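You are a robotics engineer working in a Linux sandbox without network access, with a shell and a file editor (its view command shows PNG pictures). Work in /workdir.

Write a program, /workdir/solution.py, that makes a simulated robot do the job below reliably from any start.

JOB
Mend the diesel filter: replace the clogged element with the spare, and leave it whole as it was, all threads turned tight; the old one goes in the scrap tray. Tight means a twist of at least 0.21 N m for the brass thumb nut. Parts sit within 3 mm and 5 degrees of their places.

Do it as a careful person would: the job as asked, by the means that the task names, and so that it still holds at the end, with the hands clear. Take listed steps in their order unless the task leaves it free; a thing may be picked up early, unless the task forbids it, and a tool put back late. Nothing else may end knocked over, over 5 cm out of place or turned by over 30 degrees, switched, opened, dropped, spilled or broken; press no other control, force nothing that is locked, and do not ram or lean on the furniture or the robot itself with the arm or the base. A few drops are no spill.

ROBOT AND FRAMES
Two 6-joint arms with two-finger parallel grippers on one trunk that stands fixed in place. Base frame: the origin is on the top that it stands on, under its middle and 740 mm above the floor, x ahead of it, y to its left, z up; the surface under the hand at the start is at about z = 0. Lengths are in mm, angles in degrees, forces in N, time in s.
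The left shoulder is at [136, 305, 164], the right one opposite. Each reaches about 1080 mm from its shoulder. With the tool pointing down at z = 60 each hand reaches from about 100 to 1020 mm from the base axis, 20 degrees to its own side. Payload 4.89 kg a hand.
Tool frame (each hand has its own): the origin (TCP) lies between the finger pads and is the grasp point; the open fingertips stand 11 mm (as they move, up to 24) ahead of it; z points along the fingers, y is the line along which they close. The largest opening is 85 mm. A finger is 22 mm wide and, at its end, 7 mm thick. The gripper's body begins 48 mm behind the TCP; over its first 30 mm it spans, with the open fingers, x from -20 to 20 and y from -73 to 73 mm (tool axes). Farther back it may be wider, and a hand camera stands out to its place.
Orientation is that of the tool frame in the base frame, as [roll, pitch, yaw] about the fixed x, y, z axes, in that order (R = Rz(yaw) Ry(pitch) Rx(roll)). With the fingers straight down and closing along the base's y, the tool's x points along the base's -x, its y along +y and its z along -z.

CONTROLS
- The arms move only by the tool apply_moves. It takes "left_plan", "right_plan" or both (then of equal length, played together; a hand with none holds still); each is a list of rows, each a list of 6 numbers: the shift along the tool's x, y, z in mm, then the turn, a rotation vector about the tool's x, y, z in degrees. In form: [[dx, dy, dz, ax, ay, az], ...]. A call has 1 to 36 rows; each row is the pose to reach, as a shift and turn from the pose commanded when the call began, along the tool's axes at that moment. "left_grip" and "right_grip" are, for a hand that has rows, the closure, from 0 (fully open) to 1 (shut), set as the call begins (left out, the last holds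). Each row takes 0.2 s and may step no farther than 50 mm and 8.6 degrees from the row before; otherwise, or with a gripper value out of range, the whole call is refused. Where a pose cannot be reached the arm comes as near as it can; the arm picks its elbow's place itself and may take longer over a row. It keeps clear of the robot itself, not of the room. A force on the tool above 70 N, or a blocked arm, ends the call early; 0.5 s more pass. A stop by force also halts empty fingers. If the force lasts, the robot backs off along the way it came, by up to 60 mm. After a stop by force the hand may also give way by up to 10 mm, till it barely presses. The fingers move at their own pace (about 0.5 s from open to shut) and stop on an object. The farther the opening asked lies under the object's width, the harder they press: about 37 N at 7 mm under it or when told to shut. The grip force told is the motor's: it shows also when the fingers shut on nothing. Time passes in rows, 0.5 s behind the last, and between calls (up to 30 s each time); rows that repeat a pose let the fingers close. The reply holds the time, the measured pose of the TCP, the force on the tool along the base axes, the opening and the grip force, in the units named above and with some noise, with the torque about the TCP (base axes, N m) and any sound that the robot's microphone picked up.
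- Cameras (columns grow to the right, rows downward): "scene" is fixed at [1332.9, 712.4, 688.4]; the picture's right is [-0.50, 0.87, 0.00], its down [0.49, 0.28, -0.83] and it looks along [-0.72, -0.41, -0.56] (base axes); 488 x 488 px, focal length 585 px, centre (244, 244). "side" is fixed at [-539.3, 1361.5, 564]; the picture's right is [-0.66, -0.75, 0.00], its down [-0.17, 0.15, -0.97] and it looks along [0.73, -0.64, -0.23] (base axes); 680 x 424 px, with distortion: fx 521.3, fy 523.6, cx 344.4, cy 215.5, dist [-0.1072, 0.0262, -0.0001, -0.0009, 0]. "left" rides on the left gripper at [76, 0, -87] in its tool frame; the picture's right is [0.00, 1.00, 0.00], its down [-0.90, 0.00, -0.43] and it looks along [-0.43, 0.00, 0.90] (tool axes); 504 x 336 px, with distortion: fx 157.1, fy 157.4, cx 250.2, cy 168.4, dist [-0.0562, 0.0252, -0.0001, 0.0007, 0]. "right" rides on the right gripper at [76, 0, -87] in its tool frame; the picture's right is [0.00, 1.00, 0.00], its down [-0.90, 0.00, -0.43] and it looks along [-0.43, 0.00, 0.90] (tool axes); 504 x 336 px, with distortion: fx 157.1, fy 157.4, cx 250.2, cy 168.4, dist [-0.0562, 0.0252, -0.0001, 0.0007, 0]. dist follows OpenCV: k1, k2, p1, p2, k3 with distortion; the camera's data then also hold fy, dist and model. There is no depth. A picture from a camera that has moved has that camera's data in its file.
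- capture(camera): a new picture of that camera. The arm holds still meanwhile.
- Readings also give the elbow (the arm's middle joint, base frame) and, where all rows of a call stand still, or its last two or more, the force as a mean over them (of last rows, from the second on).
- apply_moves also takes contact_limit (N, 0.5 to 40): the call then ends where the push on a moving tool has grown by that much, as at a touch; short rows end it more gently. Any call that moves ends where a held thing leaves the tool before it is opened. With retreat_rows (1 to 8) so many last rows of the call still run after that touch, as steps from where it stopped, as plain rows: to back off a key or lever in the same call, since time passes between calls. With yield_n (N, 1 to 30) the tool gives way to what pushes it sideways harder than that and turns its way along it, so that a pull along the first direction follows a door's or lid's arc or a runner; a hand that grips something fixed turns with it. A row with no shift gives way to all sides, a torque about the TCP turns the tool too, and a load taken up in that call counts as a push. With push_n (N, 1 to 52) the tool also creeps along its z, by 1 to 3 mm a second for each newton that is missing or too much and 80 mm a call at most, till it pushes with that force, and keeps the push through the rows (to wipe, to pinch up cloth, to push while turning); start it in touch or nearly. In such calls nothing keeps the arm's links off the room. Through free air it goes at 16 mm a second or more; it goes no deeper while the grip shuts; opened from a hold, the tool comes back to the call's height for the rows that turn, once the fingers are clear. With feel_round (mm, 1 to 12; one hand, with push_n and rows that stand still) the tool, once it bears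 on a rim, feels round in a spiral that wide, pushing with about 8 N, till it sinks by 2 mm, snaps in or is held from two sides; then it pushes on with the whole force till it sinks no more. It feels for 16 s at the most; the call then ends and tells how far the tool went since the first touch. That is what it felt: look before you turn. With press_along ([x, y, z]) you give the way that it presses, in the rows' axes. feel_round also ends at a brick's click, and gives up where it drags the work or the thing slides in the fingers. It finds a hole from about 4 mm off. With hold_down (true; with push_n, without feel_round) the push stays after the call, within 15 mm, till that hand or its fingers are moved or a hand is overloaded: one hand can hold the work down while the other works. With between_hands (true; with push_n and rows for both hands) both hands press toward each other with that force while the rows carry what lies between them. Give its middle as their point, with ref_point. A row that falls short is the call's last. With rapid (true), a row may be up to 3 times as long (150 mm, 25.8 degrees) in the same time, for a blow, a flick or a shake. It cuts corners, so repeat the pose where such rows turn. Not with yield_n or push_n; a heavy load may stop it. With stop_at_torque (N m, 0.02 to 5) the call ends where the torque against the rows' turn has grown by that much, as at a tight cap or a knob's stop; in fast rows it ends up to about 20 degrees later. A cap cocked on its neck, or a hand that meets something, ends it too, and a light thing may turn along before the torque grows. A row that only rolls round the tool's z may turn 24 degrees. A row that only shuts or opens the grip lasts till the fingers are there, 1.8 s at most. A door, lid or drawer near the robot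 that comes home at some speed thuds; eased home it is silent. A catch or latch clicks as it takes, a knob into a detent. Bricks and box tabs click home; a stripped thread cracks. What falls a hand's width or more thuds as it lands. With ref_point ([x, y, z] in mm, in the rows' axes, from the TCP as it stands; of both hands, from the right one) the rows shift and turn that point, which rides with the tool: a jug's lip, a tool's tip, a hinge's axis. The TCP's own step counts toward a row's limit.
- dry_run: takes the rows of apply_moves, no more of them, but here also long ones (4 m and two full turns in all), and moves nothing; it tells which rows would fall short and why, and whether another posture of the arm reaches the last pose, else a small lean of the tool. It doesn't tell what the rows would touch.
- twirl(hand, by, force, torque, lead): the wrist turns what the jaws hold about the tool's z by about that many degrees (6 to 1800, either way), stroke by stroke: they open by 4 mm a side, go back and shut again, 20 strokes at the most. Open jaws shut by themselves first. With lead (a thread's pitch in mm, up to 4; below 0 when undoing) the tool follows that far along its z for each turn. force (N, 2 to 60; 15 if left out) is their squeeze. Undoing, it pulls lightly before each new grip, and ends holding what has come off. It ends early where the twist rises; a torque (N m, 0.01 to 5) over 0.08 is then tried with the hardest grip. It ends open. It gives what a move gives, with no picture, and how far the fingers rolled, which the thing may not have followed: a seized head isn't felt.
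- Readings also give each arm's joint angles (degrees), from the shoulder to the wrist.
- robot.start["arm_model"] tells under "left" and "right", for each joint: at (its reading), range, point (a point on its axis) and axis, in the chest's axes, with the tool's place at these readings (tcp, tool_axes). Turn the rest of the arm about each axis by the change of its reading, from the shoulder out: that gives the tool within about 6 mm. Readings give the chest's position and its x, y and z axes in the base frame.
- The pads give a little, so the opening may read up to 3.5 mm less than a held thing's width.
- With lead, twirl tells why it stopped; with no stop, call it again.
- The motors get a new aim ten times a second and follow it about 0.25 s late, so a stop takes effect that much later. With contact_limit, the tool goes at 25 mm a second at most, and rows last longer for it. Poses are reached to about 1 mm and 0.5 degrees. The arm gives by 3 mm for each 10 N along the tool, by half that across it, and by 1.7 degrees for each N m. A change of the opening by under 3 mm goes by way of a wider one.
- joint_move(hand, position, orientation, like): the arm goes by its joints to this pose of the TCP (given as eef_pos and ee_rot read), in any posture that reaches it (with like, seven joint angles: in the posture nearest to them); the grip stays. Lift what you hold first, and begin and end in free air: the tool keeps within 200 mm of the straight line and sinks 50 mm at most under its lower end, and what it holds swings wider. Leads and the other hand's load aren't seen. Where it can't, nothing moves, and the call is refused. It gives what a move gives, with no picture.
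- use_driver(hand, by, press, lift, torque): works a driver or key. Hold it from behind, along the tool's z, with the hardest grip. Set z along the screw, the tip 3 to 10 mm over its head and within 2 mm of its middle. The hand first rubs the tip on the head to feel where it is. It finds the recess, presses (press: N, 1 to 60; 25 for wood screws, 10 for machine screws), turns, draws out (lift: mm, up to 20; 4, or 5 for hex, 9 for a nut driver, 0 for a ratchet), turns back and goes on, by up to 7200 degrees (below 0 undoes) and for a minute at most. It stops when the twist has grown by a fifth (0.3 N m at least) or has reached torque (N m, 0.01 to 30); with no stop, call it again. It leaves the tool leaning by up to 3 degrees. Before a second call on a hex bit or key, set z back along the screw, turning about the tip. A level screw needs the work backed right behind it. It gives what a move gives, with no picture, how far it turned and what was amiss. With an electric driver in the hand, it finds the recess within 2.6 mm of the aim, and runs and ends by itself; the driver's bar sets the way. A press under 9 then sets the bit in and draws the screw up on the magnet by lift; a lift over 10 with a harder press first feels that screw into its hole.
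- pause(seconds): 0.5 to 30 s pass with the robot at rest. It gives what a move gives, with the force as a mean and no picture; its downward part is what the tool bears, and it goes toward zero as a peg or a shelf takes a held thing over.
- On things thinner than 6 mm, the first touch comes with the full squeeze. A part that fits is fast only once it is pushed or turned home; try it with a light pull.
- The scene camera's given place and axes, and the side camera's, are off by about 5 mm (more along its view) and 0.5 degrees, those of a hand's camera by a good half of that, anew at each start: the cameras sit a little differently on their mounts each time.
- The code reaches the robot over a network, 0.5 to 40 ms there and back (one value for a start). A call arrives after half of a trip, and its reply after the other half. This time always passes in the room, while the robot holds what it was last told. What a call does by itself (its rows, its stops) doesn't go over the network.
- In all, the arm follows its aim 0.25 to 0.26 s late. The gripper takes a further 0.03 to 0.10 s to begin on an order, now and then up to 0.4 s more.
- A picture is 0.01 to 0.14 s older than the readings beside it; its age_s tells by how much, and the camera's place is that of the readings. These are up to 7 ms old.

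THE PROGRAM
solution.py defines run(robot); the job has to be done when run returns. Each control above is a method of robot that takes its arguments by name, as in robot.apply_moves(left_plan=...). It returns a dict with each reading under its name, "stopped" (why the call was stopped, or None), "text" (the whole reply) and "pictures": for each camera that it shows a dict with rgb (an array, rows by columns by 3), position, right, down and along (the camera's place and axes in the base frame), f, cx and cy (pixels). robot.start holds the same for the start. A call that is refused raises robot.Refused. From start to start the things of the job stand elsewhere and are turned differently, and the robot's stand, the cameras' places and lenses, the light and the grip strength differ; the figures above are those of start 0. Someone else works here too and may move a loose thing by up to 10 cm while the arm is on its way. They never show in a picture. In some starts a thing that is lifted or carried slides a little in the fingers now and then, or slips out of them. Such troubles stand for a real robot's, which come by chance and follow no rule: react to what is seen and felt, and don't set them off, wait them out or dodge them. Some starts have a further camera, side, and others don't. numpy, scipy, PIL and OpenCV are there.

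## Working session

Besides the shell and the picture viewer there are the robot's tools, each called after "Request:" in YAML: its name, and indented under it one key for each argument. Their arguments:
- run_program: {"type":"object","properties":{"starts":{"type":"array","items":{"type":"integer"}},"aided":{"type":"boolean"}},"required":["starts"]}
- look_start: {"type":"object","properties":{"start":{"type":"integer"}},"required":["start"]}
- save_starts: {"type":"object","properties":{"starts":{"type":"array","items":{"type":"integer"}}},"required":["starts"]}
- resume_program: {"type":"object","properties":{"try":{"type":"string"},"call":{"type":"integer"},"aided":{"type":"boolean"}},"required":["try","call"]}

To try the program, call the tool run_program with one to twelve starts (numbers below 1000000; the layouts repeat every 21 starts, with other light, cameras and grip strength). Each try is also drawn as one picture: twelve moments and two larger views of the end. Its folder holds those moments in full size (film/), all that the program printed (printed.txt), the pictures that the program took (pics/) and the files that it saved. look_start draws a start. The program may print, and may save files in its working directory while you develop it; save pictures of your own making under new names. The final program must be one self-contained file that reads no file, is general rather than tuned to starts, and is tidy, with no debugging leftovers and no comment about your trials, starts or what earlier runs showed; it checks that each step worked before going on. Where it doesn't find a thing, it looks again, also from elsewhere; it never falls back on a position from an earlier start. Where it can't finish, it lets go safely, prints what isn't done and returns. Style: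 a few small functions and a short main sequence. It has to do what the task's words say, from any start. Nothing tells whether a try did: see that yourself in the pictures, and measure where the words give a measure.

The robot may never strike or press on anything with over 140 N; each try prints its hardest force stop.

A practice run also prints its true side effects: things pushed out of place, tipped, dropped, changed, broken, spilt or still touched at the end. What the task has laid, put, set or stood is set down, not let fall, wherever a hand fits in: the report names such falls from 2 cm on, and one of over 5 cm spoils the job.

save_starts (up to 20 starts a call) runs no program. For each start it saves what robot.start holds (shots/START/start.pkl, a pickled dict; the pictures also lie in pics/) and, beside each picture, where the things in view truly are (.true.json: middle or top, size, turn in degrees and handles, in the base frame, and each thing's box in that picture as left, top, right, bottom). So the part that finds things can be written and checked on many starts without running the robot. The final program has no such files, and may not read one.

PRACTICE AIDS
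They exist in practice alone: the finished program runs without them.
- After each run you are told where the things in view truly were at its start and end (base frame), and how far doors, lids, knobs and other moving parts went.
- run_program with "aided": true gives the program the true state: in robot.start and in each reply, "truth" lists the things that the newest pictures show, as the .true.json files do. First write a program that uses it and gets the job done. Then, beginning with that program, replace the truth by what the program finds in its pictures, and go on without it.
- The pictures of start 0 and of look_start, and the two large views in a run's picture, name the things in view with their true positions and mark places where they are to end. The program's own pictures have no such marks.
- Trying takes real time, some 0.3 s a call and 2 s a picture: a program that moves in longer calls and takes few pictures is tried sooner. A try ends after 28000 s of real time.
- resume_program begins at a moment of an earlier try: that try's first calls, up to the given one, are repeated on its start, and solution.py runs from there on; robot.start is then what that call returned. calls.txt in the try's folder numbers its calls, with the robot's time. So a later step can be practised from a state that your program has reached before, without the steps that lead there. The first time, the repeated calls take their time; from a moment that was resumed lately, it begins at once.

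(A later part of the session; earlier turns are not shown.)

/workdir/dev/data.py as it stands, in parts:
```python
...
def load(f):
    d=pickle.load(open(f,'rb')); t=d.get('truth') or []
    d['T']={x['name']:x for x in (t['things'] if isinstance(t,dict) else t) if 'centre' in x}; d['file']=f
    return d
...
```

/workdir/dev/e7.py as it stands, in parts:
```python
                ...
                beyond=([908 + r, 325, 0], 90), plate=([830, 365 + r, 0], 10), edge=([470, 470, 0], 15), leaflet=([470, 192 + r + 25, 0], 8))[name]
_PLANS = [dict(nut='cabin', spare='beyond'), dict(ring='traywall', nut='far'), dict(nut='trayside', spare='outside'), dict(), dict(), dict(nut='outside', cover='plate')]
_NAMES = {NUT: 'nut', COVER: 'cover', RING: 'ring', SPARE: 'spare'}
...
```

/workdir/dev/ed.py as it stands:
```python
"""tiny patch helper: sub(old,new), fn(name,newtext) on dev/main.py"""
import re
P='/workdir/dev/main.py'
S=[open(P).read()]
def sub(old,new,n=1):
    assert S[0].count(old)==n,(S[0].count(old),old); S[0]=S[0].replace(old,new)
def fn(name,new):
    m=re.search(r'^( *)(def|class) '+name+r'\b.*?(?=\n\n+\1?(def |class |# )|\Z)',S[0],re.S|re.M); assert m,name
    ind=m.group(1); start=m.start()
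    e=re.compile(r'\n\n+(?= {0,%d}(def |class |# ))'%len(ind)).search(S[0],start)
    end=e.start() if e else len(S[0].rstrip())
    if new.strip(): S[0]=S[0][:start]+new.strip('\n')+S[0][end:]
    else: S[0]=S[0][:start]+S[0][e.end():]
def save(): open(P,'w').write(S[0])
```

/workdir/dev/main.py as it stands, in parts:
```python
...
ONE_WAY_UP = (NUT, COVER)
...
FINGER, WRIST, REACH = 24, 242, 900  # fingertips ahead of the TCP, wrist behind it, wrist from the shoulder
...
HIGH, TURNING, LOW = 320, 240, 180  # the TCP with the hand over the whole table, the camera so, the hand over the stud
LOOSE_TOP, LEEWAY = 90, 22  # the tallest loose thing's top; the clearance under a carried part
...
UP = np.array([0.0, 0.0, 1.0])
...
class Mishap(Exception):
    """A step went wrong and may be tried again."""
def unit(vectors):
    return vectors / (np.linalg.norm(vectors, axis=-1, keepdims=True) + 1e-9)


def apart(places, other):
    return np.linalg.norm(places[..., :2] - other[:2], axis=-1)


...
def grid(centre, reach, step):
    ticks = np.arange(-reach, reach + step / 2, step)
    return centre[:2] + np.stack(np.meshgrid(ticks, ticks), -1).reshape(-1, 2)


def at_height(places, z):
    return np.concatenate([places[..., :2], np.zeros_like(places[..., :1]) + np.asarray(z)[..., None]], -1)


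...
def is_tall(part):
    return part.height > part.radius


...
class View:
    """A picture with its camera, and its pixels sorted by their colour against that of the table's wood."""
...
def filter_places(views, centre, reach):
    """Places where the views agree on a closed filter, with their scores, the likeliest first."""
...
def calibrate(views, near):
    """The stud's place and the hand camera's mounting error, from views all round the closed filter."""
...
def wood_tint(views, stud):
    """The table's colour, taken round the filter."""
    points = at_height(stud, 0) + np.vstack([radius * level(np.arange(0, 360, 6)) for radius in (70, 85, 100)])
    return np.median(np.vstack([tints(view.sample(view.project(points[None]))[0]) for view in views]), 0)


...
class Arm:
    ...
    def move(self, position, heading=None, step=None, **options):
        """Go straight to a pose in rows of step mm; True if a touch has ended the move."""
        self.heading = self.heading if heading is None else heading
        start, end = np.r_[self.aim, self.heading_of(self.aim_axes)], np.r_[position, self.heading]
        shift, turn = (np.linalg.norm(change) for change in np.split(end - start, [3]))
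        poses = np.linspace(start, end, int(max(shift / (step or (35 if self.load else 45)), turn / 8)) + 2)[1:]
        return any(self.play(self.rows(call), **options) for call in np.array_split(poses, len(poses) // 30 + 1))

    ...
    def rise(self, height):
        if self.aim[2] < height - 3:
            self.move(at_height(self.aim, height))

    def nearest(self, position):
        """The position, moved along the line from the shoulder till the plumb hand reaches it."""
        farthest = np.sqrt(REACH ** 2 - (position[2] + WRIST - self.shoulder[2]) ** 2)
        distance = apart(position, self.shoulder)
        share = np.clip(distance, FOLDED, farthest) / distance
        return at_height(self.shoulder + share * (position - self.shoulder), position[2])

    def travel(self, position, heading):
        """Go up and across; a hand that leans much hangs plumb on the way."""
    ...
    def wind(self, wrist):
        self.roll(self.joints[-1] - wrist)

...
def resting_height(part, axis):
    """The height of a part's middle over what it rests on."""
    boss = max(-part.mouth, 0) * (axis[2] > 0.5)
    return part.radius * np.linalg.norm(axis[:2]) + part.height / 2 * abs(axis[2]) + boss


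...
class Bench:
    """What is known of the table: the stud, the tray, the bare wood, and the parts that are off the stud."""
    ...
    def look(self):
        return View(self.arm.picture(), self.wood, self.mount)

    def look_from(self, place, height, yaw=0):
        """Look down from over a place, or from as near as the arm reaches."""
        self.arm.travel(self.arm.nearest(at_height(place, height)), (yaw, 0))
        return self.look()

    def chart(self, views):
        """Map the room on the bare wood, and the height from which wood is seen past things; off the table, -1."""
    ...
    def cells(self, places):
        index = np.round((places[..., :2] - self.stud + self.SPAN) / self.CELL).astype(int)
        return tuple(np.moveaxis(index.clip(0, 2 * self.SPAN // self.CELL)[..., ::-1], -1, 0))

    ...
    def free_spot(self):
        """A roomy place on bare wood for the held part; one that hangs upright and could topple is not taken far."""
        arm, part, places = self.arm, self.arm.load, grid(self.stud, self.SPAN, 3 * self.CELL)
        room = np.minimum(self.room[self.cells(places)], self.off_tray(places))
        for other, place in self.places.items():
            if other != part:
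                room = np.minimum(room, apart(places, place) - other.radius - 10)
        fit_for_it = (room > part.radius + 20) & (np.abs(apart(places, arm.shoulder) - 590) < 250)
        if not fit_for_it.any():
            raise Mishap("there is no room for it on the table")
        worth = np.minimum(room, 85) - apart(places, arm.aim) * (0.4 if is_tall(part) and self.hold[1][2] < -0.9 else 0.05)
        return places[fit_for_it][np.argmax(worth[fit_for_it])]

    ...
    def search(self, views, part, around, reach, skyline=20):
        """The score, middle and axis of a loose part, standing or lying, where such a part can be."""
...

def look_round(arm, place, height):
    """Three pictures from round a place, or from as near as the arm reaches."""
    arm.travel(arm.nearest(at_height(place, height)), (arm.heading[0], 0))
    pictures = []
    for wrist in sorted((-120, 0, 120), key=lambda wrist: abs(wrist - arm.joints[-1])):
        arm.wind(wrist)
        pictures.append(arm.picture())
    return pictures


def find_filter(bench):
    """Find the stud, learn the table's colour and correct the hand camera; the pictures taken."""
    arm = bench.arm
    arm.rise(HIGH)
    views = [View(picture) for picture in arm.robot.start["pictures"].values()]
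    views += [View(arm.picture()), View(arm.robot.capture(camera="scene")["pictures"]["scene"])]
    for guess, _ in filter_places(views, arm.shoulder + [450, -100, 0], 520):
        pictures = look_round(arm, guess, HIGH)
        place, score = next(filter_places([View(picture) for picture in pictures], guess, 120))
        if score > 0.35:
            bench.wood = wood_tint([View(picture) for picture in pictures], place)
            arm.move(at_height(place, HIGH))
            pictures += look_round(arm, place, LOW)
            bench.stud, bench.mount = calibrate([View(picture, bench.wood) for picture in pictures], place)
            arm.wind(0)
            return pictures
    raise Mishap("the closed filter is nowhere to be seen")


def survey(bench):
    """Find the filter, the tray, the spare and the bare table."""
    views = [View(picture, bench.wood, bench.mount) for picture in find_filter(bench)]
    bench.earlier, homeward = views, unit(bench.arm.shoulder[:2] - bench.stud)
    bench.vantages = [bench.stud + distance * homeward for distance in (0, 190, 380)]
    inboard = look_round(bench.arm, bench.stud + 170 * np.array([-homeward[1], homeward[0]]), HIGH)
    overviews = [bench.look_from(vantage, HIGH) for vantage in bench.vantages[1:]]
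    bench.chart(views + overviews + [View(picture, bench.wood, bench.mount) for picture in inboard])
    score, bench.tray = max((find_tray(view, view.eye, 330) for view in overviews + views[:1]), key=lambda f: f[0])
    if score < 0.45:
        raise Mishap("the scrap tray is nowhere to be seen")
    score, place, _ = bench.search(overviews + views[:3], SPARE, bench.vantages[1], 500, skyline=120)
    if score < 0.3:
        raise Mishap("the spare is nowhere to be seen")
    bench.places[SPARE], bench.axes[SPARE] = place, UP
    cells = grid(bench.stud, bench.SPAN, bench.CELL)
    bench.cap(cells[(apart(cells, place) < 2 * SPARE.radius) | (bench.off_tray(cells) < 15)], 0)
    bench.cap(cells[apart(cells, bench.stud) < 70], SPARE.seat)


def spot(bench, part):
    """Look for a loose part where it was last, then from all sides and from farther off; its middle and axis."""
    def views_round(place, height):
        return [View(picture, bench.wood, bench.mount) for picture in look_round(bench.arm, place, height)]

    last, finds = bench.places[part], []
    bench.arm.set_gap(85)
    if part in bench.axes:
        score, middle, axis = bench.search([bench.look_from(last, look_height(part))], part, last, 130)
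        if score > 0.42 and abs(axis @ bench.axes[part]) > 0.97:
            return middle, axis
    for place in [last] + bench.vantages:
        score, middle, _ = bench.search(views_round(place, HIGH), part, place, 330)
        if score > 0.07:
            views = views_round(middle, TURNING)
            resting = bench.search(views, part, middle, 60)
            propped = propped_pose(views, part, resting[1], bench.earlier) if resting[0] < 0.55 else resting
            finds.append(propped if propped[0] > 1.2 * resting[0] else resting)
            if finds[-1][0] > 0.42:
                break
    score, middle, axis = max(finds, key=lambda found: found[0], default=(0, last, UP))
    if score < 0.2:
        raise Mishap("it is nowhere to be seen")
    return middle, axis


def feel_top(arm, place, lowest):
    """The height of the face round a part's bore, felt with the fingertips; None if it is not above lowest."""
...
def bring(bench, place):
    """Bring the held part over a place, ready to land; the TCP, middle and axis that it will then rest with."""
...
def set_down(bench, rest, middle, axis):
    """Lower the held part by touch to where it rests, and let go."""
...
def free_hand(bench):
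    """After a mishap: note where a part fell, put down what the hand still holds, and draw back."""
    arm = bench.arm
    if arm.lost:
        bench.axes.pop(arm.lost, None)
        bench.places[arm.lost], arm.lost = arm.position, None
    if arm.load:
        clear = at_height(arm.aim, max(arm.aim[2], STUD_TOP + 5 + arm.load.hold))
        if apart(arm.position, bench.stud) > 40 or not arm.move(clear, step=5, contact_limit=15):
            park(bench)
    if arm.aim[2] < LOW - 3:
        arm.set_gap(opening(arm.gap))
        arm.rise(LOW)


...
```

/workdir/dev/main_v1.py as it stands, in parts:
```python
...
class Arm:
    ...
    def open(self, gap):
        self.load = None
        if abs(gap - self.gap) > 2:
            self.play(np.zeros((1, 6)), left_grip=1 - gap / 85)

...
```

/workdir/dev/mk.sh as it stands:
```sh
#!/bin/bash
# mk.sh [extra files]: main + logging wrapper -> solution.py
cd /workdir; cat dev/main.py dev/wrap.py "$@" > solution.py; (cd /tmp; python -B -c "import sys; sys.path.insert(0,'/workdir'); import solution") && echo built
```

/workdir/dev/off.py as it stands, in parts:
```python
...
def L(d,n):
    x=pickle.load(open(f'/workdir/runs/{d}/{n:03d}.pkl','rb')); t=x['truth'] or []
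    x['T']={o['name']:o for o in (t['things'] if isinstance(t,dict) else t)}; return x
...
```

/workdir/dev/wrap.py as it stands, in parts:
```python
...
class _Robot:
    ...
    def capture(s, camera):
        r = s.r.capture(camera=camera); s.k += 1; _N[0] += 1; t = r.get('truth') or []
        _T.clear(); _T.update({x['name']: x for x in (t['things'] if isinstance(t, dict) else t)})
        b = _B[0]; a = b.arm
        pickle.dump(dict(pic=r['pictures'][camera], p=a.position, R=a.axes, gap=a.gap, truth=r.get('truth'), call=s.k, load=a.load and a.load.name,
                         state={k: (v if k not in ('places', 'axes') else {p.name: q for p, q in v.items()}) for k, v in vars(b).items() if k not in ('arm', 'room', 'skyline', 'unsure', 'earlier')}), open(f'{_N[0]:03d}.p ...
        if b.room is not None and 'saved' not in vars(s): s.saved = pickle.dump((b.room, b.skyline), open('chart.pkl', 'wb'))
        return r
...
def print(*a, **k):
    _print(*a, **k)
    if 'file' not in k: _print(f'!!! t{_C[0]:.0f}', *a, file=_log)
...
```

```bash
cd /workdir; grep -n -E '^ ?(6[5-9]|7[0-2]) t' runs/023_start110/log.txt | cut -c1-150; awk '/^ 67 t/{f=1} /^ 72 t/{f=0} f' runs/023_start110/log.txt | cut -c1-200 | head -70
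```

```text
320: 67 t431 search pressure -> (0.08 [724.6 49.5 5.8] [0.0 0.0 1.0])
325: 70 t439 search pressure -> (0.00 [758.1 17.4 17.1] [1.0 -0.1 -0.0]) TRUE [594.0, 414.0, 20.0] tilt 90 rel [142.6 -361.3 219.7]
326: 70 t439 propped_pose pressure -> (0.01 [768.5 7.6 28.9] [-1.0 0.2 0.0]) TRUE [594.0, 414.0, 20.0] tilt 90 rel [142.6 -361.3 219.7]
 67 t431 search pressure -> (0.08 [724.6 49.5 5.8] [0.0 0.0 1.0])
      c322 t434.9 n7 [171.9 233.7 80.0 0.0 -0.0 -0.0]  at [723.3 48.9 241.2] F[1.1 0.6 1.9] Tz 0.0 gap 85.7/0.5  
      c323 t435.7 n1 [0.0 0.0 0.0 0.0 0.0 21.2]  at [723.4 49.2 241.0] F[0.6 -0.2 1.5] Tz -0.01 gap 85.1/0.0  
      c325 t437.4 n6 [0.0 0.0 0.0 0.0 0.0 120.0]  at [723.2 48.1 239.3] F[1.0 0.4 2.2] Tz 0.01 gap 85.1/0.6  
      c327 t439.1 n6 [0.0 0.0 0.0 0.0 0.0 119.7]  at [723.3 48.3 240.7] F[-0.2 0.9 1.4] Tz 0.04 gap 85.1/0.1  
 70 t439 search pressure -> (0.00 [758.1 17.4 17.1] [1.0 -0.1 -0.0]) TRUE [594.0, 414.0, 20.0] tilt 90 rel [142.6 -361.3 219.7]
 70 t439 propped_pose pressure -> (0.01 [768.5 7.6 28.9] [-1.0 0.2 0.0]) TRUE [594.0, 414.0, 20.0] tilt 90 rel [142.6 -361.3 219.7]
      c329 t444.6 n8 [133.0 -276.0 -80.0 -0.0 -0.0 0.0]  at [640.7 347.0 317.7] F[0.1 0.4 0.2] Tz 0.0 gap 85.1/0.0  
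      c330 t445.5 n2 [0.0 0.0 0.0 0.0 0.0 -24.8]  at [640.5 345.0 318.7] F[0.2 -0.4 0.3] Tz 0.0 gap 85.1/0.1  
      c332 t447.2 n6 [0.0 0.0 0.0 0.0 0.0 -119.7]  at [640.1 344.1 319.3] F[-0.1 0.9 0.0] Tz 0.02 gap 85.1/0.1  
      c334 t449.0 n6 [0.0 0.0 0.0 0.0 0.0 -119.8]  at [639.7 343.4 319.8] F[0.0 -0.1 -0.2] Tz 0.02 gap 85.1/0.1  
 73 t449 search pressure -> (0.27 [588.5 413.3 21.1] [0.1 1.0 -0.0]) TRUE [594.0, 414.0, 20.0] tilt 90 rel [-83.5 -4.1 299.9]
      c336 t452.3 n3 [-86.9 2.6 80.0 0.0 -0.0 -0.0]  at [584.4 412.0 237.4] F[0.4 0.5 -0.2] Tz 0.01 gap 85.1/0.1  
      c337 t453.0 n1 [0.0 0.0 0.0 0.0 0.0 -8.5]  at [584.3 412.0 238.6] F[-0.2 1.1 -0.3] Tz -0.02 gap 85.1/0.0  
      c339 t454.7 n6 [0.0 0.0 0.0 0.0 0.0 120.1]  at [588.1 412.9 239.4] F[-0.7 -0.3 0.0] Tz 0.03 gap 85.1/0.1  
      c341 t456.4 n6 [0.0 0.0 0.0 0.0 0.0 119.9]  at [587.7 412.4 238.9] F[-1.5 0.4 -0.5] Tz -0.01 gap 85.1/0.1  
 76 t456 search pressure -> (0.39 [591.3 413.6 21.1] [0.0 1.0 -0.0]) TRUE [594.0, 414.0, 20.0] tilt 90 rel [2.9 5.6 218.9]
 76 t456 propped_pose pressure -> (0.37 [590.3 413.1 20.7] [0.0 1.0 -0.0]) TRUE [594.0, 414.0, 20.0] tilt 90 rel [2.9 5.6 218.9]
      c343 t461.4 n4 [-79.4 -118.4 -80.0 -0.0 -0.0 0.0]  at [451.3 365.3 317.2] F[-0.7 -0.4 0.2] Tz -0.02 gap 85.1/0.0  
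      c344 t462.1 n1 [0.0 0.0 0.0 0.0 0.0 2.4]  at [452.3 365.7 317.7] F[-0.5 1.1 0.4] Tz 0.0 gap 85.1/0.0  
      c346 t463.8 n6 [0.0 0.0 0.0 0.0 0.0 -120.2]  at [451.6 367.8 318.9] F[-0.8 0.6 0.1] Tz -0.01 gap 85.1/0.1  
      c348 t465.7 n6 [0.0 0.0 0.0 0.0 0.0 -120.2]  at [450.9 368.9 318.8] F[-0.1 0.7 0.3] Tz -0.01 gap 85.1/0.2  
 79 t466 search pressure -> (0.41 [593.2 413.7 21.1] [0.1 1.0 -0.0]) TRUE [594.0, 414.0, 20.0] tilt 90 rel [63.0 -135.2 299.3]
      c350 t469.1 n4 [61.2 -133.8 80.0 0.0 -0.0 -0.0]  at [594.8 413.1 239.1] F[0.8 -0.2 0.1] Tz 0.02 gap 85.1/0.0  
      c351 t469.8 n1 [0.0 0.0 0.0 0.0 0.0 -1.6]  at [594.0 413.2 239.7] F[0.0 0.1 0.1] Tz -0.02 gap 85.1/0.0  
      c353 t471.5 n6 [0.0 0.0 0.0 0.0 0.0 119.8]  at [591.6 412.9 239.1] F[-0.4 0.8 -0.5] Tz -0.02 gap 85.1/0.1  
      c355 t473.2 n6 [0.0 0.0 0.0 0.0 0.0 119.7]  at [592.0 413.9 239.1] F[0.0 0.2 1.1] Tz -0.06 gap 85.1/0.0  
 82 t473 search pressure -> (0.37 [591.5 413.4 21.1] [0.1 1.0 -0.0]) TRUE [594.0, 414.0, 20.0] tilt 90 rel [1.0 1.9 219.1]
 82 t473 propped_pose pressure -> (0.31 [588.5 412.9 21.1] [0.0 1.0 -0.0]) TRUE [594.0, 414.0, 20.0] tilt 90 rel [1.0 1.9 219.1]
 82 t473 spot pressure -> ([593.4 413.6 21.1] [0.1 1.0 -0.0]) TRUE [594.0, 414.0, 20.0] tilt 90 rel [1.0 1.9 219.1]
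 82 t473 best_heading pressure -> (-4.89 0)
      c357 t478.0 n1 [0.0 0.0 0.0 0.0 0.0 0.0] {'left_grip': 0.6035294117647059} at [592.0 413.9 239.1] F[-0.4 1.2 0.7] Tz -0.04 gap 34.0/0.0  
      c358 t481.2 n13 [0.0 0.3 -0.0 -0.0 -0.0 -100.7]  at [592.2 412.4 240.0] F[-0.5 -0.1 -0.1] Tz 0.0 gap 34.0/0.1  
      c359 t482.3 n3 [0.0 -0.0 124.0 0.0 -0.0 -0.0]  at [591.5 412.0 119.8] F[0.2 -1.0 0.1] Tz 0.03 gap 34.0/0.1  
      c360 t484.6 n9 [0.0 -0.0 41.9 -0.0 -0.0 -0.0] {'contact_limit': 3} at [593.1 413.3 73.6] F[0.4 -0.3 -0.3] Tz -0.01 gap 34.0/0.0  
      c362 t486.9 n8 [0.0 -0.0 35.0 -0.0 -0.0 -0.0] {'contact_limit': 4} at [592.9 412.1 38.4] F[-1.0 -0.5 0.6] Tz 0.01 gap 34.0/0.1  
      c363 t487.6 n1 [-0.4 1.3 -0.5 -0.0 -0.0 -0.0]  at [593.4 413.3 39.3] F[0.0 -0.2 0.0] Tz 0.0 gap 34.0/0.1  
      c364 t488.5 n1 [0.0 0.0 0.0 0.0 0.0 0.0] {'left_grip': 1.0} at [593.4 413.3 39.2] F[0.1 -0.3 0.0] Tz 0.04 gap 12.0/32.7  
      c365 t489.4 n2 [-0.0 0.0 -15.0 -0.0 -0.0 -0.0]  at [593.7 414.1 54.4] F[0.6 0.4 0.0] Tz -0.01 gap 12.0/32.9  
 83 t489 free_spot pressure -> [465.8 423.8]
 83 t489 best_heading pressure -> (-75 0.00)
      c366 t490.6 n3 [-0.0 0.0 -76.7 -0.0 -0.0 -0.0]  at [593.0 417.5 132.0] F[0.7 -0.2 -0.3] Tz -0.02 gap 12.0/32.3  
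      c367 t492.9 n9 [128.5 -1.9 -0.0 0.0 0.0 70.1]  at [464.0 424.7 128.7] F[-0.2 0.2 -0.3] Tz -0.02 gap 12.0/33.1  
      c368 t497.1 n18 [0.0 -0.0 88.0 0.0 -0.0 -0.0] {'contact_limit': 3} at [465.6 424.5 42.6] F[0.8 0.8 -0.3] Tz -0.02 gap 12.0/32.3  
      c369 t498.6 n25 [0.0 -0.0 48.0 -0.0 0.0 0.0] {'contact_limit': 3} at [465.8 423.5 35.2] F[0.8 0.1 0.7] Tz 0.0 gap 12.0/32.8 stopped in row 5 (left hand): the force on the tool changed by as much
      c370 t499.5 n1 [0.0 0.0 0.0 0.0 0.0 0.0] {'left_grip': 0.6035294117647059} at [465.7 423.5 35.1] F[0.1 0.5 -0.4] Tz -0.01 gap 33.5/0.0  
      c371 t500.8 n4 [0.0 0.8 -144.8 0.3 -0.0 -0.0]  at [464.6 423.3 181.8] F[0.0 0.0 -0.1] Tz 0.02 gap 33.5/0.1  
      c372 t502.0 n1 [0.0 0.0 0.0 0.0 0.0 0.0] {'left_grip': 0.0} at [464.6 423.2 181.6] F[-0.1 -0.6 -0.8] Tz -0.02 gap 84.9/0.0  
      c373 t504.5 n10 [0.3 0.1 0.0 -0.0 -0.0 -75.0]  at [465.7 424.2 179.7] F[-0.8 1.3 -0.5] Tz -0.03 gap 84.9/0.0  
 84 t504 search pressure -> (0.49 [465.6 423.0 17.1] [1.0 0.3 0.0]) TRUE [466.0, 423.0, 16.0] tilt 90 rel [-1.2 -1.2 163.7]
 84 t504 spot pressure -> ([465.6 423.0 17.1] [1.0 0.3 0.0]) TRUE [466.0, 423.0, 16.0] tilt 90 rel [-1.2 -1.2 163.7]
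 84 t504 best_heading pressure -> (15.12 -45)
      c375 t507.0 n1 [0.0 0.0 0.0 0.0 0.0 0.0] {'left_grip': 0.33882352941176463} at [465.8 424.1 179.9] F[0.3 -0.5 -0.4] Tz 0.01 gap 56.6/0.1  
      c376 t507.9 n2 [-0.0 -0.0 -60.0 -0.0 0.0 -0.0]  at [463.9 424.1 240.4] F[0.2 -0.3 0.0] Tz 0.02 gap 56.6/0.0  
      c377 t509.0 n2 [-14.1 3.1 0.0 -0.0 0.0 -15.1]  at [479.4 426.8 240.7] F[-0.3 0.6 -1.0] Tz -0.01 gap 56.6/0.1  
      c378 t510.7 n6 [0.0 0.0 0.0 0.0 45.0 -0.0]  at [479.5 427.7 240.9] F[-0.3 0.2 -0.5] Tz 0.01 gap 56.6/0.0  
      c379 t511.8 n3 [-89.1 0.0 89.1 0.0 -0.0 -0.0]  at [482.4 426.1 113.3] F[-0.1 0.5 -0.3] Tz -0.01 gap 56.6/0.0  
      c380 t514.4 n10 [-34.8 0.0 34.8 -0.0 0.0 -0.0] {'contact_limit': 3} at [479.0 428.4 65.9] F[0.2 0.4 -0.4] Tz 0.01 gap 56.6/0.2  
      c382 t515.1 n1 [-0.1 -1.3 -0.1 -0.0 0.0 -0.0]  at [479.5 425.8 65.8] F[0.1 0.4 0.5] Tz -0.02 gap 56.6/0.0  
      c383 t517.2 n8 [-24.7 -0.0 24.7 -0.0 0.0 -0.0] {'contact_limit': 4} at [479.7 426.4 30.4] F[1.2 0.0 1.0] Tz -0.02 gap 56.6/0.1  
      c384 t518.1 n1 [0.0 0.0 0.0 0.0 0.0 0.0] {'left_grip': 0.7505882352941176} at [479.7 426.4 30.4] F[-0.4 0.0 0.3] Tz 0.0 gap 33.9/32.5  
      c385 t519.1 n2 [10.6 0.0 -10.6 -0.0 0.0 0.0]  at [480.5 426.9 45.5] F[-0.3 0.5 -0.3] Tz -0.02 gap 33.9/32.4  
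 85 t519 free_spot pressure -> [465.8 423.8]
 85 t519 best_heading pressure -> (-60 44.90)
      c386 t519.8 n1 [9.9 0.0 -9.9 -0.0 0.0 0.0]  at [479.4 427.2 59.7] F[0.6 0.5 -0.7] Tz 0.01 gap 33.9/32.5  
      c387 t523.3 n15 [12.7 14.9 12.7 -0.1 -75.6 82.3]  at [458.8 435.1 59.0] F[0.0 0.6 -0.1] Tz 0.03 gap 33.9/32.8  
 86 t523 find_slide pressure -> (0.38 [-3.5 -0.1 2.3 -0.0]) TRUE [466.0, 423.0, 45.0] tilt 1 rel [-0.1 0.3 19.9]
 86 t523 best_heading pressure -> (-60 44.90)
      c389 t524.1 n1 [2.9 -0.0 -2.9 -0.0 0.0 -0.0]  at [456.4 440.1 59.0] F[0.6 0.4 0.3] Tz 0.01 gap 33.9/32.3  
 87 t524 find_slide pressure -> (0.42 [-4.6 -0.1 7.1 0.0]) TRUE [463.0, 428.0, 45.0] tilt 1 rel [0.1 -0.3 19.6]
```

```bash
cd /workdir; cp dev/main.py dev/main_v5.py; grep -n -E 'cover|feel_top' runs/023_start84/log.txt | cut -c1-150 | sed -n 1,60p; cat dev/off.py
```

```text
29: 14 t46 feel_top  -> 130.60
92: 17 t150 feel_top  -> 115.50
93: 17 t150 feel_on_stud cover -> 35.50 TRUE [830.0, 320.0, 76.0] tilt 0 rel [-0.1 -0.3 73.1]
98: 17 t157 free_spot cover -> [837.6 436.1]
99: 17 t157 best_heading cover -> (0 0.10)
102: 18 t159 find_slide cover -> (0.67 [-0.5 -0.3 1.4 0.7]) TRUE [838.0, 435.0, 194.0] tilt 0 rel [0.1 -0.4 31.7]
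108: 19 t168 search cover -> (0.65 [837.7 436.6 40.0] [-0.0 -0.0 1.0]) TRUE [839.0, 437.0, 41.0] tilt 0 rel [-0.4 0.9 138.9]
114: 20 t176 feel_top  -> 110.80
138: 23 t205 feel_top  -> 98.40
187: 30 t262 feel_top  -> 98.50
220: 34 t298 feel_top  -> 110.60
222:!!! t298 KNOCK cover plate to [830.0 397.0 0.0] 10
226: 35 t302 search cover -> (0.63 [838.0 436.9 40.0] [-0.0 -0.0 1.0]) TRUE [839.0, 437.0, 41.0] tilt 0 rel [-1.6 0.6 197.5]
227: 35 t302 spot cover -> ([838.0 436.9 40.0] [-0.0 -0.0 1.0]) TRUE [839.0, 437.0, 41.0] tilt 0 rel [-1.6 0.6 197.5]
228: 35 t302 best_heading cover -> (0 45)
236: 36 t312 free_spot cover -> [525.6 412.1]
237: 36 t312 best_heading cover -> (0 -45)
249: 37 t330 search cover -> (0.72 [525.1 426.6 29.0] [1.0 -0.0 0.0]) TRUE [525.0, 427.0, 30.0] tilt 90 rel [1.6 14.1 210.9]
250: 37 t330 spot cover -> ([525.1 426.6 29.0] [1.0 -0.0 0.0]) TRUE [525.0, 427.0, 30.0] tilt 90 rel [1.6 14.1 210.9]
251: 37 t330 best_heading cover -> (89.82 0)
258: 38 t342 best_heading cover -> (-80 0)
271: 41 t362 search cover -> (0.62 [830.6 399.2 29.0] [1.0 0.2 -0.0]) TRUE [830.0, 399.0, 30.0] tilt 90 rel [-33.2 7.3 289.5]
276: 44 t372 search cover -> (0.64 [830.2 398.9 29.0] [1.0 0.2 0.0]) TRUE [830.0, 399.0, 30.0] tilt 90 rel [0.1 0.4 210.4]
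277: 44 t372 spot cover -> ([830.2 398.9 29.0] [1.0 0.2 0.0]) TRUE [830.0, 399.0, 30.0] tilt 90 rel [0.1 0.4 210.4]
278: 44 t372 best_heading cover -> (-79.39 0)
285: 45 t382 free_spot cover -> [525.6 412.1]
286: 45 t382 best_heading cover -> (15 0.00)
295: 46 t396 search cover -> (0.77 [519.0 412.7 29.0] [-0.3 1.0 0.0]) TRUE [519.0, 412.0, 30.0] tilt 90 rel [7.1 0.1 210.2]
296: 46 t396 spot cover -> ([519.0 412.7 29.0] [-0.3 1.0 0.0]) TRUE [519.0, 412.0, 30.0] tilt 90 rel [7.1 0.1 210.2]
297: 46 t396 best_heading cover -> (-74.80 45)
308: 47 t411 free_spot cover -> [501.6 412.1]
309: 47 t411 best_heading cover -> (0 -45.20)
312: 48 t416 find_slide cover -> (0.58 [-0.4 -0.5 -2.3 -8.3]) TRUE [502.0, 412.0, 71.0] tilt 180 rel [-15.4 0.3 22.9]
313: 48 t416 best_heading cover -> (0 -53.48)
315: 49 t417 find_slide cover -> (0.56 [-0.4 -0.4 1.0 1.4]) TRUE [497.0, 412.0, 72.0] tilt 171 rel [-15.8 -0.3 23.1]
327: 49 t430 feel_top  -> 80.90
331: 50 t433 search cover -> (0.46 [491.0 413.0 40.0] [0.0 -0.0 1.0])
332: 50 t433 spot cover -> ([491.0 413.0 40.0] [0.0 -0.0 1.0])
333: 50 t433 best_heading cover -> (0 0)
341: 51 t443 best_heading cover -> (0 -0.20)
344: 52 t447 find_slide cover -> (0.48 [0.0 -0.1 0.9 1.9]) TRUE [825.0, 320.0, 195.0] tilt 180 rel [2.5 -0.1 29.6]
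346:!!! t450 fit cover: it has met something short of the stud
348: 52 t450 free_spot cover -> [837.6 436.1]
349: 52 t450 best_heading cover -> (-30 -0.20)
352: 53 t452 find_slide cover -> (0.63 [0.7 -0.8 -0.9 1.4]) TRUE [835.0, 438.0, 196.0] tilt 180 rel [2.3 0.1 29.5]
361: 54 t464 search cover -> (0.45 [835.8 436.1 40.0] [0.0 -0.0 1.0]) TRUE [835.0, 437.0, 41.0] tilt 180 rel [2.9 0.2 198.8]
362: 54 t464 spot cover -> ([835.8 436.1 40.0] [0.0 -0.0 1.0]) TRUE [835.0, 437.0, 41.0] tilt 180 rel [2.9 0.2 198.8]
363: 54 t464 best_heading cover -> (-30 0)
371: 55 t475 best_heading cover -> (-30 0.10)
373:!!! t477 fit cover: it slipped out of the fingers
380: 58 t485 search cover -> (0.37 [836.5 442.7 40.0] [0.0 -0.0 1.0]) TRUE [837.0, 443.0, 41.0] tilt 180 rel [-4.3 -5.0 278.6]
385: 61 t492 search cover -> (0.36 [836.8 442.8 40.0] [0.0 -0.0 1.0]) TRUE [837.0, 443.0, 41.0] tilt 180 rel [0.8 0.3 198.3]
386: 61 t492 propped_pose cover -> (0.37 [837.6 436.2 39.9] [-0.0 0.2 1.0]) TRUE [837.0, 443.0, 41.0] tilt 180 rel [0.8 0.3 198.3]
391: 64 t502 search cover -> (0.41 [835.8 445.2 40.0] [0.0 0.0 1.0]) TRUE [837.0, 443.0, 41.0] tilt 180 rel [-99.5 -72.8 278.5]
396: 67 t510 search cover -> (0.37 [836.9 442.9 40.0] [0.0 -0.0 1.0]) TRUE [837.0, 443.0, 41.0] tilt 180 rel [-1.1 1.7 198.4]
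397: 67 t510 propped_pose cover -> (0.38 [837.1 436.3 40.4] [0.0 0.2 1.0]) TRUE [837.0, 443.0, 41.0] tilt 180 rel [-1.1 1.7 198.4]
402: 70 t520 search cover -> (0.54 [837.0 443.1 40.0] [0.0 -0.0 1.0]) TRUE [837.0, 443.0, 41.0] tilt 180 rel [38.4 -215.1 279.8]
407: 73 t528 search cover -> (0.36 [836.5 442.4 40.0] [0.0 -0.0 1.0]) TRUE [837.0, 443.0, 41.0] tilt 180 rel [-0.1 -0.4 198.9]
408: 73 t528 propped_pose cover -> (0.37 [837.5 436.0 40.8] [-0.0 0.2 1.0]) TRUE [837.0, 443.0, 41.0] tilt 180 rel [-0.1 -0.4 198.9]
413: 76 t540 search cover -> (0.10 [783.0 434.7 40.0] [-0.0 0.0 1.0]) TRUE [837.0, 443.0, 41.0] tilt 180 rel [209.0 -330.3 278.6]
import sys,pickle,glob,time,importlib.util,numpy as np,cv2
spec=importlib.util.spec_from_file_location('M','/workdir/dev/main.py'); M=importlib.util.module_from_spec(spec); spec.loader.exec_module(M)
def L(d,n):
    x=pickle.load(open(f'/workdir/runs/{d}/{n:03d}.pkl','rb')); t=x['truth'] or []
    x['T']={o['name']:o for o in (t['things'] if isinstance(t,dict) else t)}; return x
def bench_of(d):
    b=M.Bench.__new__(M.Bench); k=12 if int(d[:3])<20 else 15; st=L(d,k)['state']; b.__dict__.update(st); b.places={}; b.axes={}
    b.views=[M.View(L(d,n)['pic'],b.wood,b.mount) for n in range(4,k)]; b.chart(b.views); return b
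def V(b,d,n): return M.View(L(d,n)['pic'],b.wood,b.mount)
```

```bash
cd /workdir; cat > /tmp/p6.py <<'EOF'
import sys; sys.path.insert(0,'/workdir/dev')
from ed import *
fn('look_from', '''
    def go_over(self, place, height, yaw):
        """Take the empty hand to a height over a place, or as near as its reach and tall things allow."""
        arm = self.arm
        if self.skyline is not None:
            way = np.linspace(arm.aim[:2], place[:2], 30)[:, None] + grid(np.zeros(2), 60, 20)
            clear = self.skyline[self.cells(way)].max(1) + FINGER + 16
            height = max(height, clear[-1])
            if clear.max() > min(height, TURNING):
                arm.rise(clear.max())
                arm.travel(arm.nearest(at_height(place, max(height, clear.max()))), (yaw, 0))
        arm.travel(arm.nearest(at_height(place, height)), (yaw, 0))

    def look_from(self, place, height):
        self.go_over(place, height, 0)
        return self.look()

    def look_round(self, place, height):
        """Three views from round a place."""
        self.go_over(place, height, self.arm.heading[0])
        views = []
        for wrist in sorted((-120, 0, 120), key=lambda wrist: abs(wrist - self.arm.joints[-1])):
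            self.arm.wind(wrist)
            views.append(self.look())
        return views
''')
s=S[0]; a=s.index('def look_round(arm, place, height):'); b=s.index('def find_filter'); S[0]=s[:a]+s[b:]
fn('find_filter','''
def find_filter(bench):
    """Find the stud, learn the table's colour and correct the hand camera; the views taken."""
    arm = bench.arm
    arm.rise(HIGH)
    views = [View(picture) for picture in arm.robot.start["pictures"].values()]
    views += [bench.look(), View(arm.robot.capture(camera="scene")["pictures"]["scene"])]
    for guess, _ in filter_places(views, arm.shoulder + [450, -100, 0], 520):
        views = bench.look_round(guess, HIGH)
        place, score = next(filter_places(views, guess, 120))
        if score > 0.35:
            bench.wood = wood_tint(views, place)
            arm.move(at_height(place, HIGH))
            views = [View(view.picture, bench.wood) for view in views + bench.look_round(place, LOW)]
            bench.stud, bench.mount = calibrate(views, place)
            arm.wind(0)
            return [View(view.picture, bench.wood, bench.mount) for view in views]
    raise Mishap("the closed filter is nowhere to be seen")
''')
sub('''    views = [View(picture, bench.wood, bench.mount) for picture in find_filter(bench)]
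    bench.earlier, homeward = views, unit(bench.arm.shoulder[:2] - bench.stud)
''','''    bench.earlier = views = find_filter(bench)
    homeward = unit(bench.arm.shoulder[:2] - bench.stud)
''')
sub('inboard = look_round(bench.arm, bench.stud','inboard = bench.look_round(bench.stud')
sub('bench.chart(views + overviews + [View(picture, bench.wood, bench.mount) for picture in inboard])','bench.chart(views + overviews + inboard)')
sub('''    def views_round(place, height):
        return [View(picture, bench.wood, bench.mount) for picture in look_round(bench.arm, place, height)]

''','')
sub('bench.search(views_round(place, HIGH)','bench.search(bench.look_round(place, HIGH)')
sub('views = views_round(middle, TURNING)','views = bench.look_round(middle, TURNING)')
sub('''        worth = np.minimum(room, 85) - apart(places, arm.aim) * (0.4 if is_tall(part) and self.hold[1][2] < -0.9 else 0.05)
''','''        could_topple = is_tall(part) and self.hold[1][2] < -0.9
        worth = np.minimum(room, 85) - apart(places, arm.aim) * (0.4 if could_topple else 0.05)
''')
fn('park','''
def feel_way_up(bench, part):
    """Settle which way up a part stands on the table: upside down, the face round its bore is lower."""
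    arm, top = bench.arm, resting_height(part, UP) + part.height / 2
    middle, axis = spot(bench, part)
    bench.places[part] = middle
    if abs(axis[2]) > 0.9:
        bench.go_over(middle, LOW, 0)
        arm.move(at_height(middle, max(top + 20, LOOSE_TOP) + FINGER))
        bench.axes[part] = UP if (feel_top(arm, middle, top - 8) or 0) > top - 2.3 else -UP
        bench.unsure.remove(part)


def park(bench):
    """Set the held part down on a free spot."""
    part = bench.arm.load
    set_down(bench, *bring(bench, bench.free_spot()))
    if part in bench.unsure and abs(bench.axes[part][2]) > 0.5:
        feel_way_up(bench, part)
''')
sub('''    if arm.load:
        clear = at_height''','''    if arm.load:
        bench.unsure |= {arm.load} & set(ONE_WAY_UP)
        clear = at_height''')
save()
EOF
python /tmp/p6.py; grep -n "look_from\|look_round\|PLUMB" dev/main.py; awk 'length>120' dev/main.py
cat > /tmp/ov.py <<'EOF'
import sys; sys.path.insert(0,'/workdir/dev')
from off import *
import os
for d in sorted(os.listdir('/workdir/runs')):
    if int(d[:3])<21: continue
    try:
        room,sky=pickle.load(open(f'/workdir/runs/{d}/chart.pkl','rb'))
        st=L(d,16)['state']
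    except Exception as e: continue
    b=M.Bench.__new__(M.Bench); b.__dict__.update(st); b.skyline=sky
    def c(p,q=None):
        way=np.linspace(p[:2],(p if q is None else q)[:2],30)[:,None]+M.grid(np.zeros(2),60,20); return int(sky[b.cells(way)].max()+40)
    sp=st['places']['spare element']
    print(d,'stud',c(b.stud),'tray',c(b.tray),'spare',sp.round(),c(sp),'way',c(b.stud,sp),c(b.stud,b.tray),[c(v) for v in b.vantages],c(np.array([470,250.])),c(np.array([470,320.])),c(np.array([724,49.]),b.stud))
EOF
python /tmp/ov.py
```

```text
35:PLUMB = (0, 0)  # a heading is (yaw, lean about the closing line)
537:    def look_from(self, place, height):
541:    def look_round(self, place, height):
679:        views = bench.look_round(guess, HIGH)
684:            views = [View(view.picture, bench.wood) for view in views + bench.look_round(place, LOW)]
696:    inboard = bench.look_round(bench.stud + 170 * np.array([-homeward[1], homeward[0]]), HIGH)
697:    overviews = [bench.look_from(vantage, HIGH) for vantage in bench.vantages[1:]]
716:        score, middle, axis = bench.search([bench.look_from(last, look_height(part))], part, last, 130)
720:        score, middle, _ = bench.search(bench.look_round(place, HIGH), part, place, 330)
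722:            views = bench.look_round(middle, TURNING)
747:    view = bench.look_from(bench.stud, look_height(part))
970:    view = bench.look_from(bench.tray, LOW)
1077:    bench.arm.travel(bench.arm.nearest(at_height(bench.arm.aim, HIGH)), PLUMB)
021_start64 stud 75 tray 40 spare [769. 416.  32.] 75 way 75 75 [75, 40, 40] 160 40 320
021_start68 stud 75 tray 40 spare [993. 304.  32.] 40 way 75 75 [75, 40, 40] 320 40 320
021_start77 stud 75 tray 40 spare [894. 406.  32.] 75 way 75 75 [75, 40, 40] 140 40 320
021_start80 stud 75 tray 40 spare [954. 279.  32.] 120 way 120 75 [75, 40, 40] 40 40 320
022_start63 stud 75 tray 40 spare [941. 355.  32.] 75 way 75 75 [75, 40, 40] 160 40 320
022_start66 stud 75 tray 40 spare [948. 318.  32.] 40 way 75 75 [75, 40, 40] 140 40 320
022_start69 stud 75 tray 40 spare [883. 428.  32.] 40 way 75 75 [75, 40, 40] 140 40 320
022_start85 stud 75 tray 40 spare [770. 415.  32.] 75 way 75 75 [75, 40, 40] 40 40 320
022_start89 stud 75 tray 40 spare [992. 305.  32.] 40 way 75 75 [75, 40, 40] 320 40 320
022_start98 stud 75 tray 40 spare [894. 406.  32.] 75 way 75 75 [75, 40, 40] 40 40 320
023_start110 stud 75 tray 40 spare [993. 304.  32.] 40 way 75 75 [75, 40, 40] 40 40 320
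023_start84 stud 75 tray 40 spare [940. 354.  32.] 75 way 75 75 [75, 40, 40] 40 40 320
023_start87 stud 75 tray 40 spare [948. 317.  32.] 75 way 75 75 [75, 40, 40] 40 40 320
023_start90 stud 75 tray 40 spare [883. 429.  32.] 40 way 75 75 [75, 40, 40] 40 40 320
```

```bash
cd /workdir; sed -i "s/dict(), dict(), dict(nut='outside'/dict(cover='leaflet', nut='leaflet'), dict(cover='edge', nut='edge'), dict(nut='outside'/" dev/e7.py; dev/mk.sh dev/e7.py
```

```text
built
```

Request:
run_program:
  starts: [84,110,106,119]
  aided: true

```text
start 84: the program ran to its end; ended at 732 s after 560 calls; force stops 0; side effects: none; picture: runs/024_start84/film.png
truly, at the start (base frame, mm): spare middle [940.0, 355.0, 32.0], turned 54.0 degrees; filter cover middle [830.0, 320.0, 76.0], turned -180.0 degrees; brass thumb nut middle [830.0, 320.0, 124.0], turned -180.0 degrees; scrap tray top [694.0, 372.0, 4.0], turned -7.0 degrees; model boat leaflet middle [469.0, -20.0, 133.0], turned -90.0 degrees; fuse box leaflet middle [820.0, -81.0, 133.0], turned 0.0 degrees; large orange fuse middle [624.0, -265.0, 23.0], turned -90.0 degrees; cabin roof middle [322.0, -20.0, 21.0], turned -90.0 degrees; large blue fuse middle [624.0, -305.0, 23.0], turned -90.0 degrees; roof rest middle [322.0, -20.0, 6.0], turned -90.0 degrees; black relay middle [570.0, -320.0, 26.0], turned 0.0 degrees; diesel filter leaflet middle [831.0, 143.0, 133.0], turned 180.0 degrees
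truly, at the end (base frame, mm): spare middle [829.0, 320.0, 67.0], turned 54.0 degrees; filter cover middle [829.0, 320.0, 76.0], turned 124.0 degrees; brass thumb nut middle [830.0, 320.0, 131.0], turned -91.0 degrees; clogged element middle [689.0, 373.0, 36.0], turned 150.0 degrees; scrap tray top [694.0, 372.0, 4.0], turned -7.0 degrees; diesel filter leaflet middle [831.0, 143.0, 133.0], turned 180.0 degrees; model boat leaflet middle [469.0, -20.0, 133.0], turned -90.0 degrees; scrap tray middle [694.0, 372.0, 15.0], turned 173.0 degrees; fuse box leaflet middle [820.0, -81.0, 133.0], turned 0.0 degrees; large orange fuse middle [624.0, -265.0, 23.0], turned -90.0 degrees; cabin roof middle [322.0, -20.0, 21.0], turned -90.0 degrees; large blue fuse middle [624.0, -305.0, 23.0], turned -90.0 degrees; roof rest middle [322.0, -20.0, 6.0], turned -90.0 degrees; black relay middle [570.0, -320.0, 26.0], turned 0.0 degrees
truly, parts that move: nutcracker lever turns from 0 (shut) to 76 (open) degrees: -0 at the start, -0 to -0 on the way, -0 at the end
scrap clogged element: it slipped out of the fingers

start 110: the program ran to its end; ended at 630 s after 510 calls; force stops 0; side effects: none; picture: runs/024_start110/film.png
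truly, at the start (base frame, mm): spare middle [992.0, 305.0, 32.0], turned 166.0 degrees; filter cover middle [830.0, 320.0, 76.0], turned -180.0 degrees; brass thumb nut middle [830.0, 320.0, 124.0], turned -180.0 degrees; scrap tray top [633.0, 409.0, 4.0], turned -6.0 degrees; model boat leaflet middle [469.0, -20.0, 133.0], turned -90.0 degrees; fuse box leaflet middle [820.0, -81.0, 133.0], turned 0.0 degrees; cabin roof middle [322.0, -20.0, 21.0], turned -90.0 degrees; diesel filter leaflet middle [830.0, 143.0, 133.0], turned -180.0 degrees; large orange fuse middle [624.0, -265.0, 23.0], turned -90.0 degrees; roof rest middle [322.0, -20.0, 6.0], turned -90.0 degrees; large blue fuse middle [624.0, -305.0, 23.0], turned -90.0 degrees; black relay middle [570.0, -320.0, 26.0], turned 0.0 degrees
truly, at the end (base frame, mm): spare middle [829.0, 319.0, 67.0], turned -177.0 degrees; filter cover middle [830.0, 320.0, 76.0], turned -180.0 degrees; brass thumb nut middle [830.0, 320.0, 131.0], turned -83.0 degrees; clogged element middle [632.0, 405.0, 36.0], turned -180.0 degrees; scrap tray top [633.0, 409.0, 4.0], turned -6.0 degrees; model boat leaflet middle [469.0, -20.0, 133.0], turned -90.0 degrees; diesel filter leaflet middle [831.0, 142.0, 133.0], turned -180.0 degrees; fuse box leaflet middle [820.0, -81.0, 133.0], turned 0.0 degrees; scrap tray middle [633.0, 409.0, 15.0], turned 174.0 degrees; cabin roof middle [322.0, -20.0, 21.0], turned -90.0 degrees; large orange fuse middle [624.0, -265.0, 23.0], turned -90.0 degrees; roof rest middle [322.0, -20.0, 6.0], turned -90.0 degrees; large blue fuse middle [624.0, -305.0, 23.0], turned -90.0 degrees; black relay middle [570.0, -320.0, 26.0], turned 0.0 degrees
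truly, parts that move: nutcracker lever turns from 0 (shut) to 76 (open) degrees: -0 at the start, -0 to -0 on the way, -0 at the end; candle drawer slides from 0 (shut) to 335 (open) mm: 0 at the start, 0 to 0 on the way, 0 at the end
KNOCK failed: the fingers have met something on the way down

start 106: the program ran to its end; ended at 646 s after 515 calls; force stops 0; side effects: none; picture: runs/024_start106/film.png
truly, at the start (base frame, mm): spare middle [769.0, 415.0, 32.0], turned -41.0 degrees; filter cover middle [830.0, 320.0, 76.0], turned -180.0 degrees; brass thumb nut middle [830.0, 320.0, 124.0], turned -180.0 degrees; scrap tray top [639.0, 328.0, 4.0], turned -16.0 degrees; model boat leaflet middle [469.0, -20.0, 133.0], turned -90.0 degrees; cabin roof middle [322.0, -20.0, 21.0], turned -90.0 degrees; model hull middle [205.0, -20.0, 26.0], turned -90.0 degrees; blue cabin middle [290.0, 390.0, 17.0], turned -90.0 degrees
truly, at the end (base frame, mm): spare middle [830.0, 321.0, 67.0], turned -41.0 degrees; filter cover middle [831.0, 321.0, 76.0], turned 94.0 degrees; brass thumb nut middle [830.0, 320.0, 131.0], turned -73.0 degrees; clogged element middle [636.0, 336.0, 36.0], turned -176.0 degrees; scrap tray top [639.0, 328.0, 4.0], turned -16.0 degrees; diesel filter leaflet middle [848.0, 134.0, 133.0], turned -180.0 degrees; model boat leaflet middle [469.0, -20.0, 133.0], turned -90.0 degrees; scrap tray middle [639.0, 328.0, 15.0], turned 164.0 degrees; cabin roof middle [322.0, -20.0, 21.0], turned -90.0 degrees; model hull middle [205.0, -20.0, 26.0], turned -90.0 degrees

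start 119: the program ran to its end; ended at 694 s after 544 calls; force stops 0; side effects: none; picture: runs/024_start119/film.png
truly, at the start (base frame, mm): spare middle [894.0, 406.0, 32.0], turned 158.0 degrees; filter cover middle [830.0, 320.0, 76.0], turned -180.0 degrees; brass thumb nut middle [830.0, 320.0, 124.0], turned -180.0 degrees; scrap tray top [671.0, 380.0, 4.0], turned -7.0 degrees; model boat leaflet middle [469.0, -20.0, 133.0], turned -90.0 degrees; fuse box leaflet middle [820.0, -81.0, 133.0], turned 0.0 degrees; cabin roof middle [322.0, -20.0, 21.0], turned -90.0 degrees; blue cabin middle [290.0, 390.0, 17.0], turned -90.0 degrees; roof rest middle [322.0, -20.0, 6.0], turned -90.0 degrees; large orange fuse middle [624.0, -265.0, 23.0], turned -90.0 degrees; diesel filter leaflet middle [851.0, 139.0, 133.0], turned 178.0 degrees; red cabin middle [290.0, 280.0, 21.0], turned -90.0 degrees; large blue fuse middle [624.0, -305.0, 23.0], turned -90.0 degrees
truly, at the end (base frame, mm): spare middle [829.0, 320.0, 67.0], turned 159.0 degrees; filter cover middle [830.0, 321.0, 76.0], turned 37.0 degrees; brass thumb nut middle [830.0, 320.0, 131.0], turned -126.0 degrees; clogged element middle [668.0, 372.0, 36.0], turned 174.0 degrees; scrap tray top [671.0, 380.0, 4.0], turned -7.0 degrees; model boat leaflet middle [469.0, -20.0, 133.0], turned -90.0 degrees; diesel filter leaflet middle [851.0, 139.0, 133.0], turned 178.0 degrees; scrap tray middle [671.0, 380.0, 15.0], turned 173.0 degrees; fuse box leaflet middle [820.0, -81.0, 133.0], turned 0.0 degrees; cabin roof middle [322.0, -20.0, 21.0], turned -90.0 degrees; roof rest middle [322.0, -20.0, 6.0], turned -90.0 degrees; large orange fuse middle [624.0, -265.0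, 23.0], turned -90.0 degrees; large blue fuse middle [624.0, -305.0, 23.0], turned -90.0 degrees
truly, parts that move: nutcracker lever turns from 0 (shut) to 76 (open) degrees: -0 at the start, -0 to -0 on the way, -0 at the end
```

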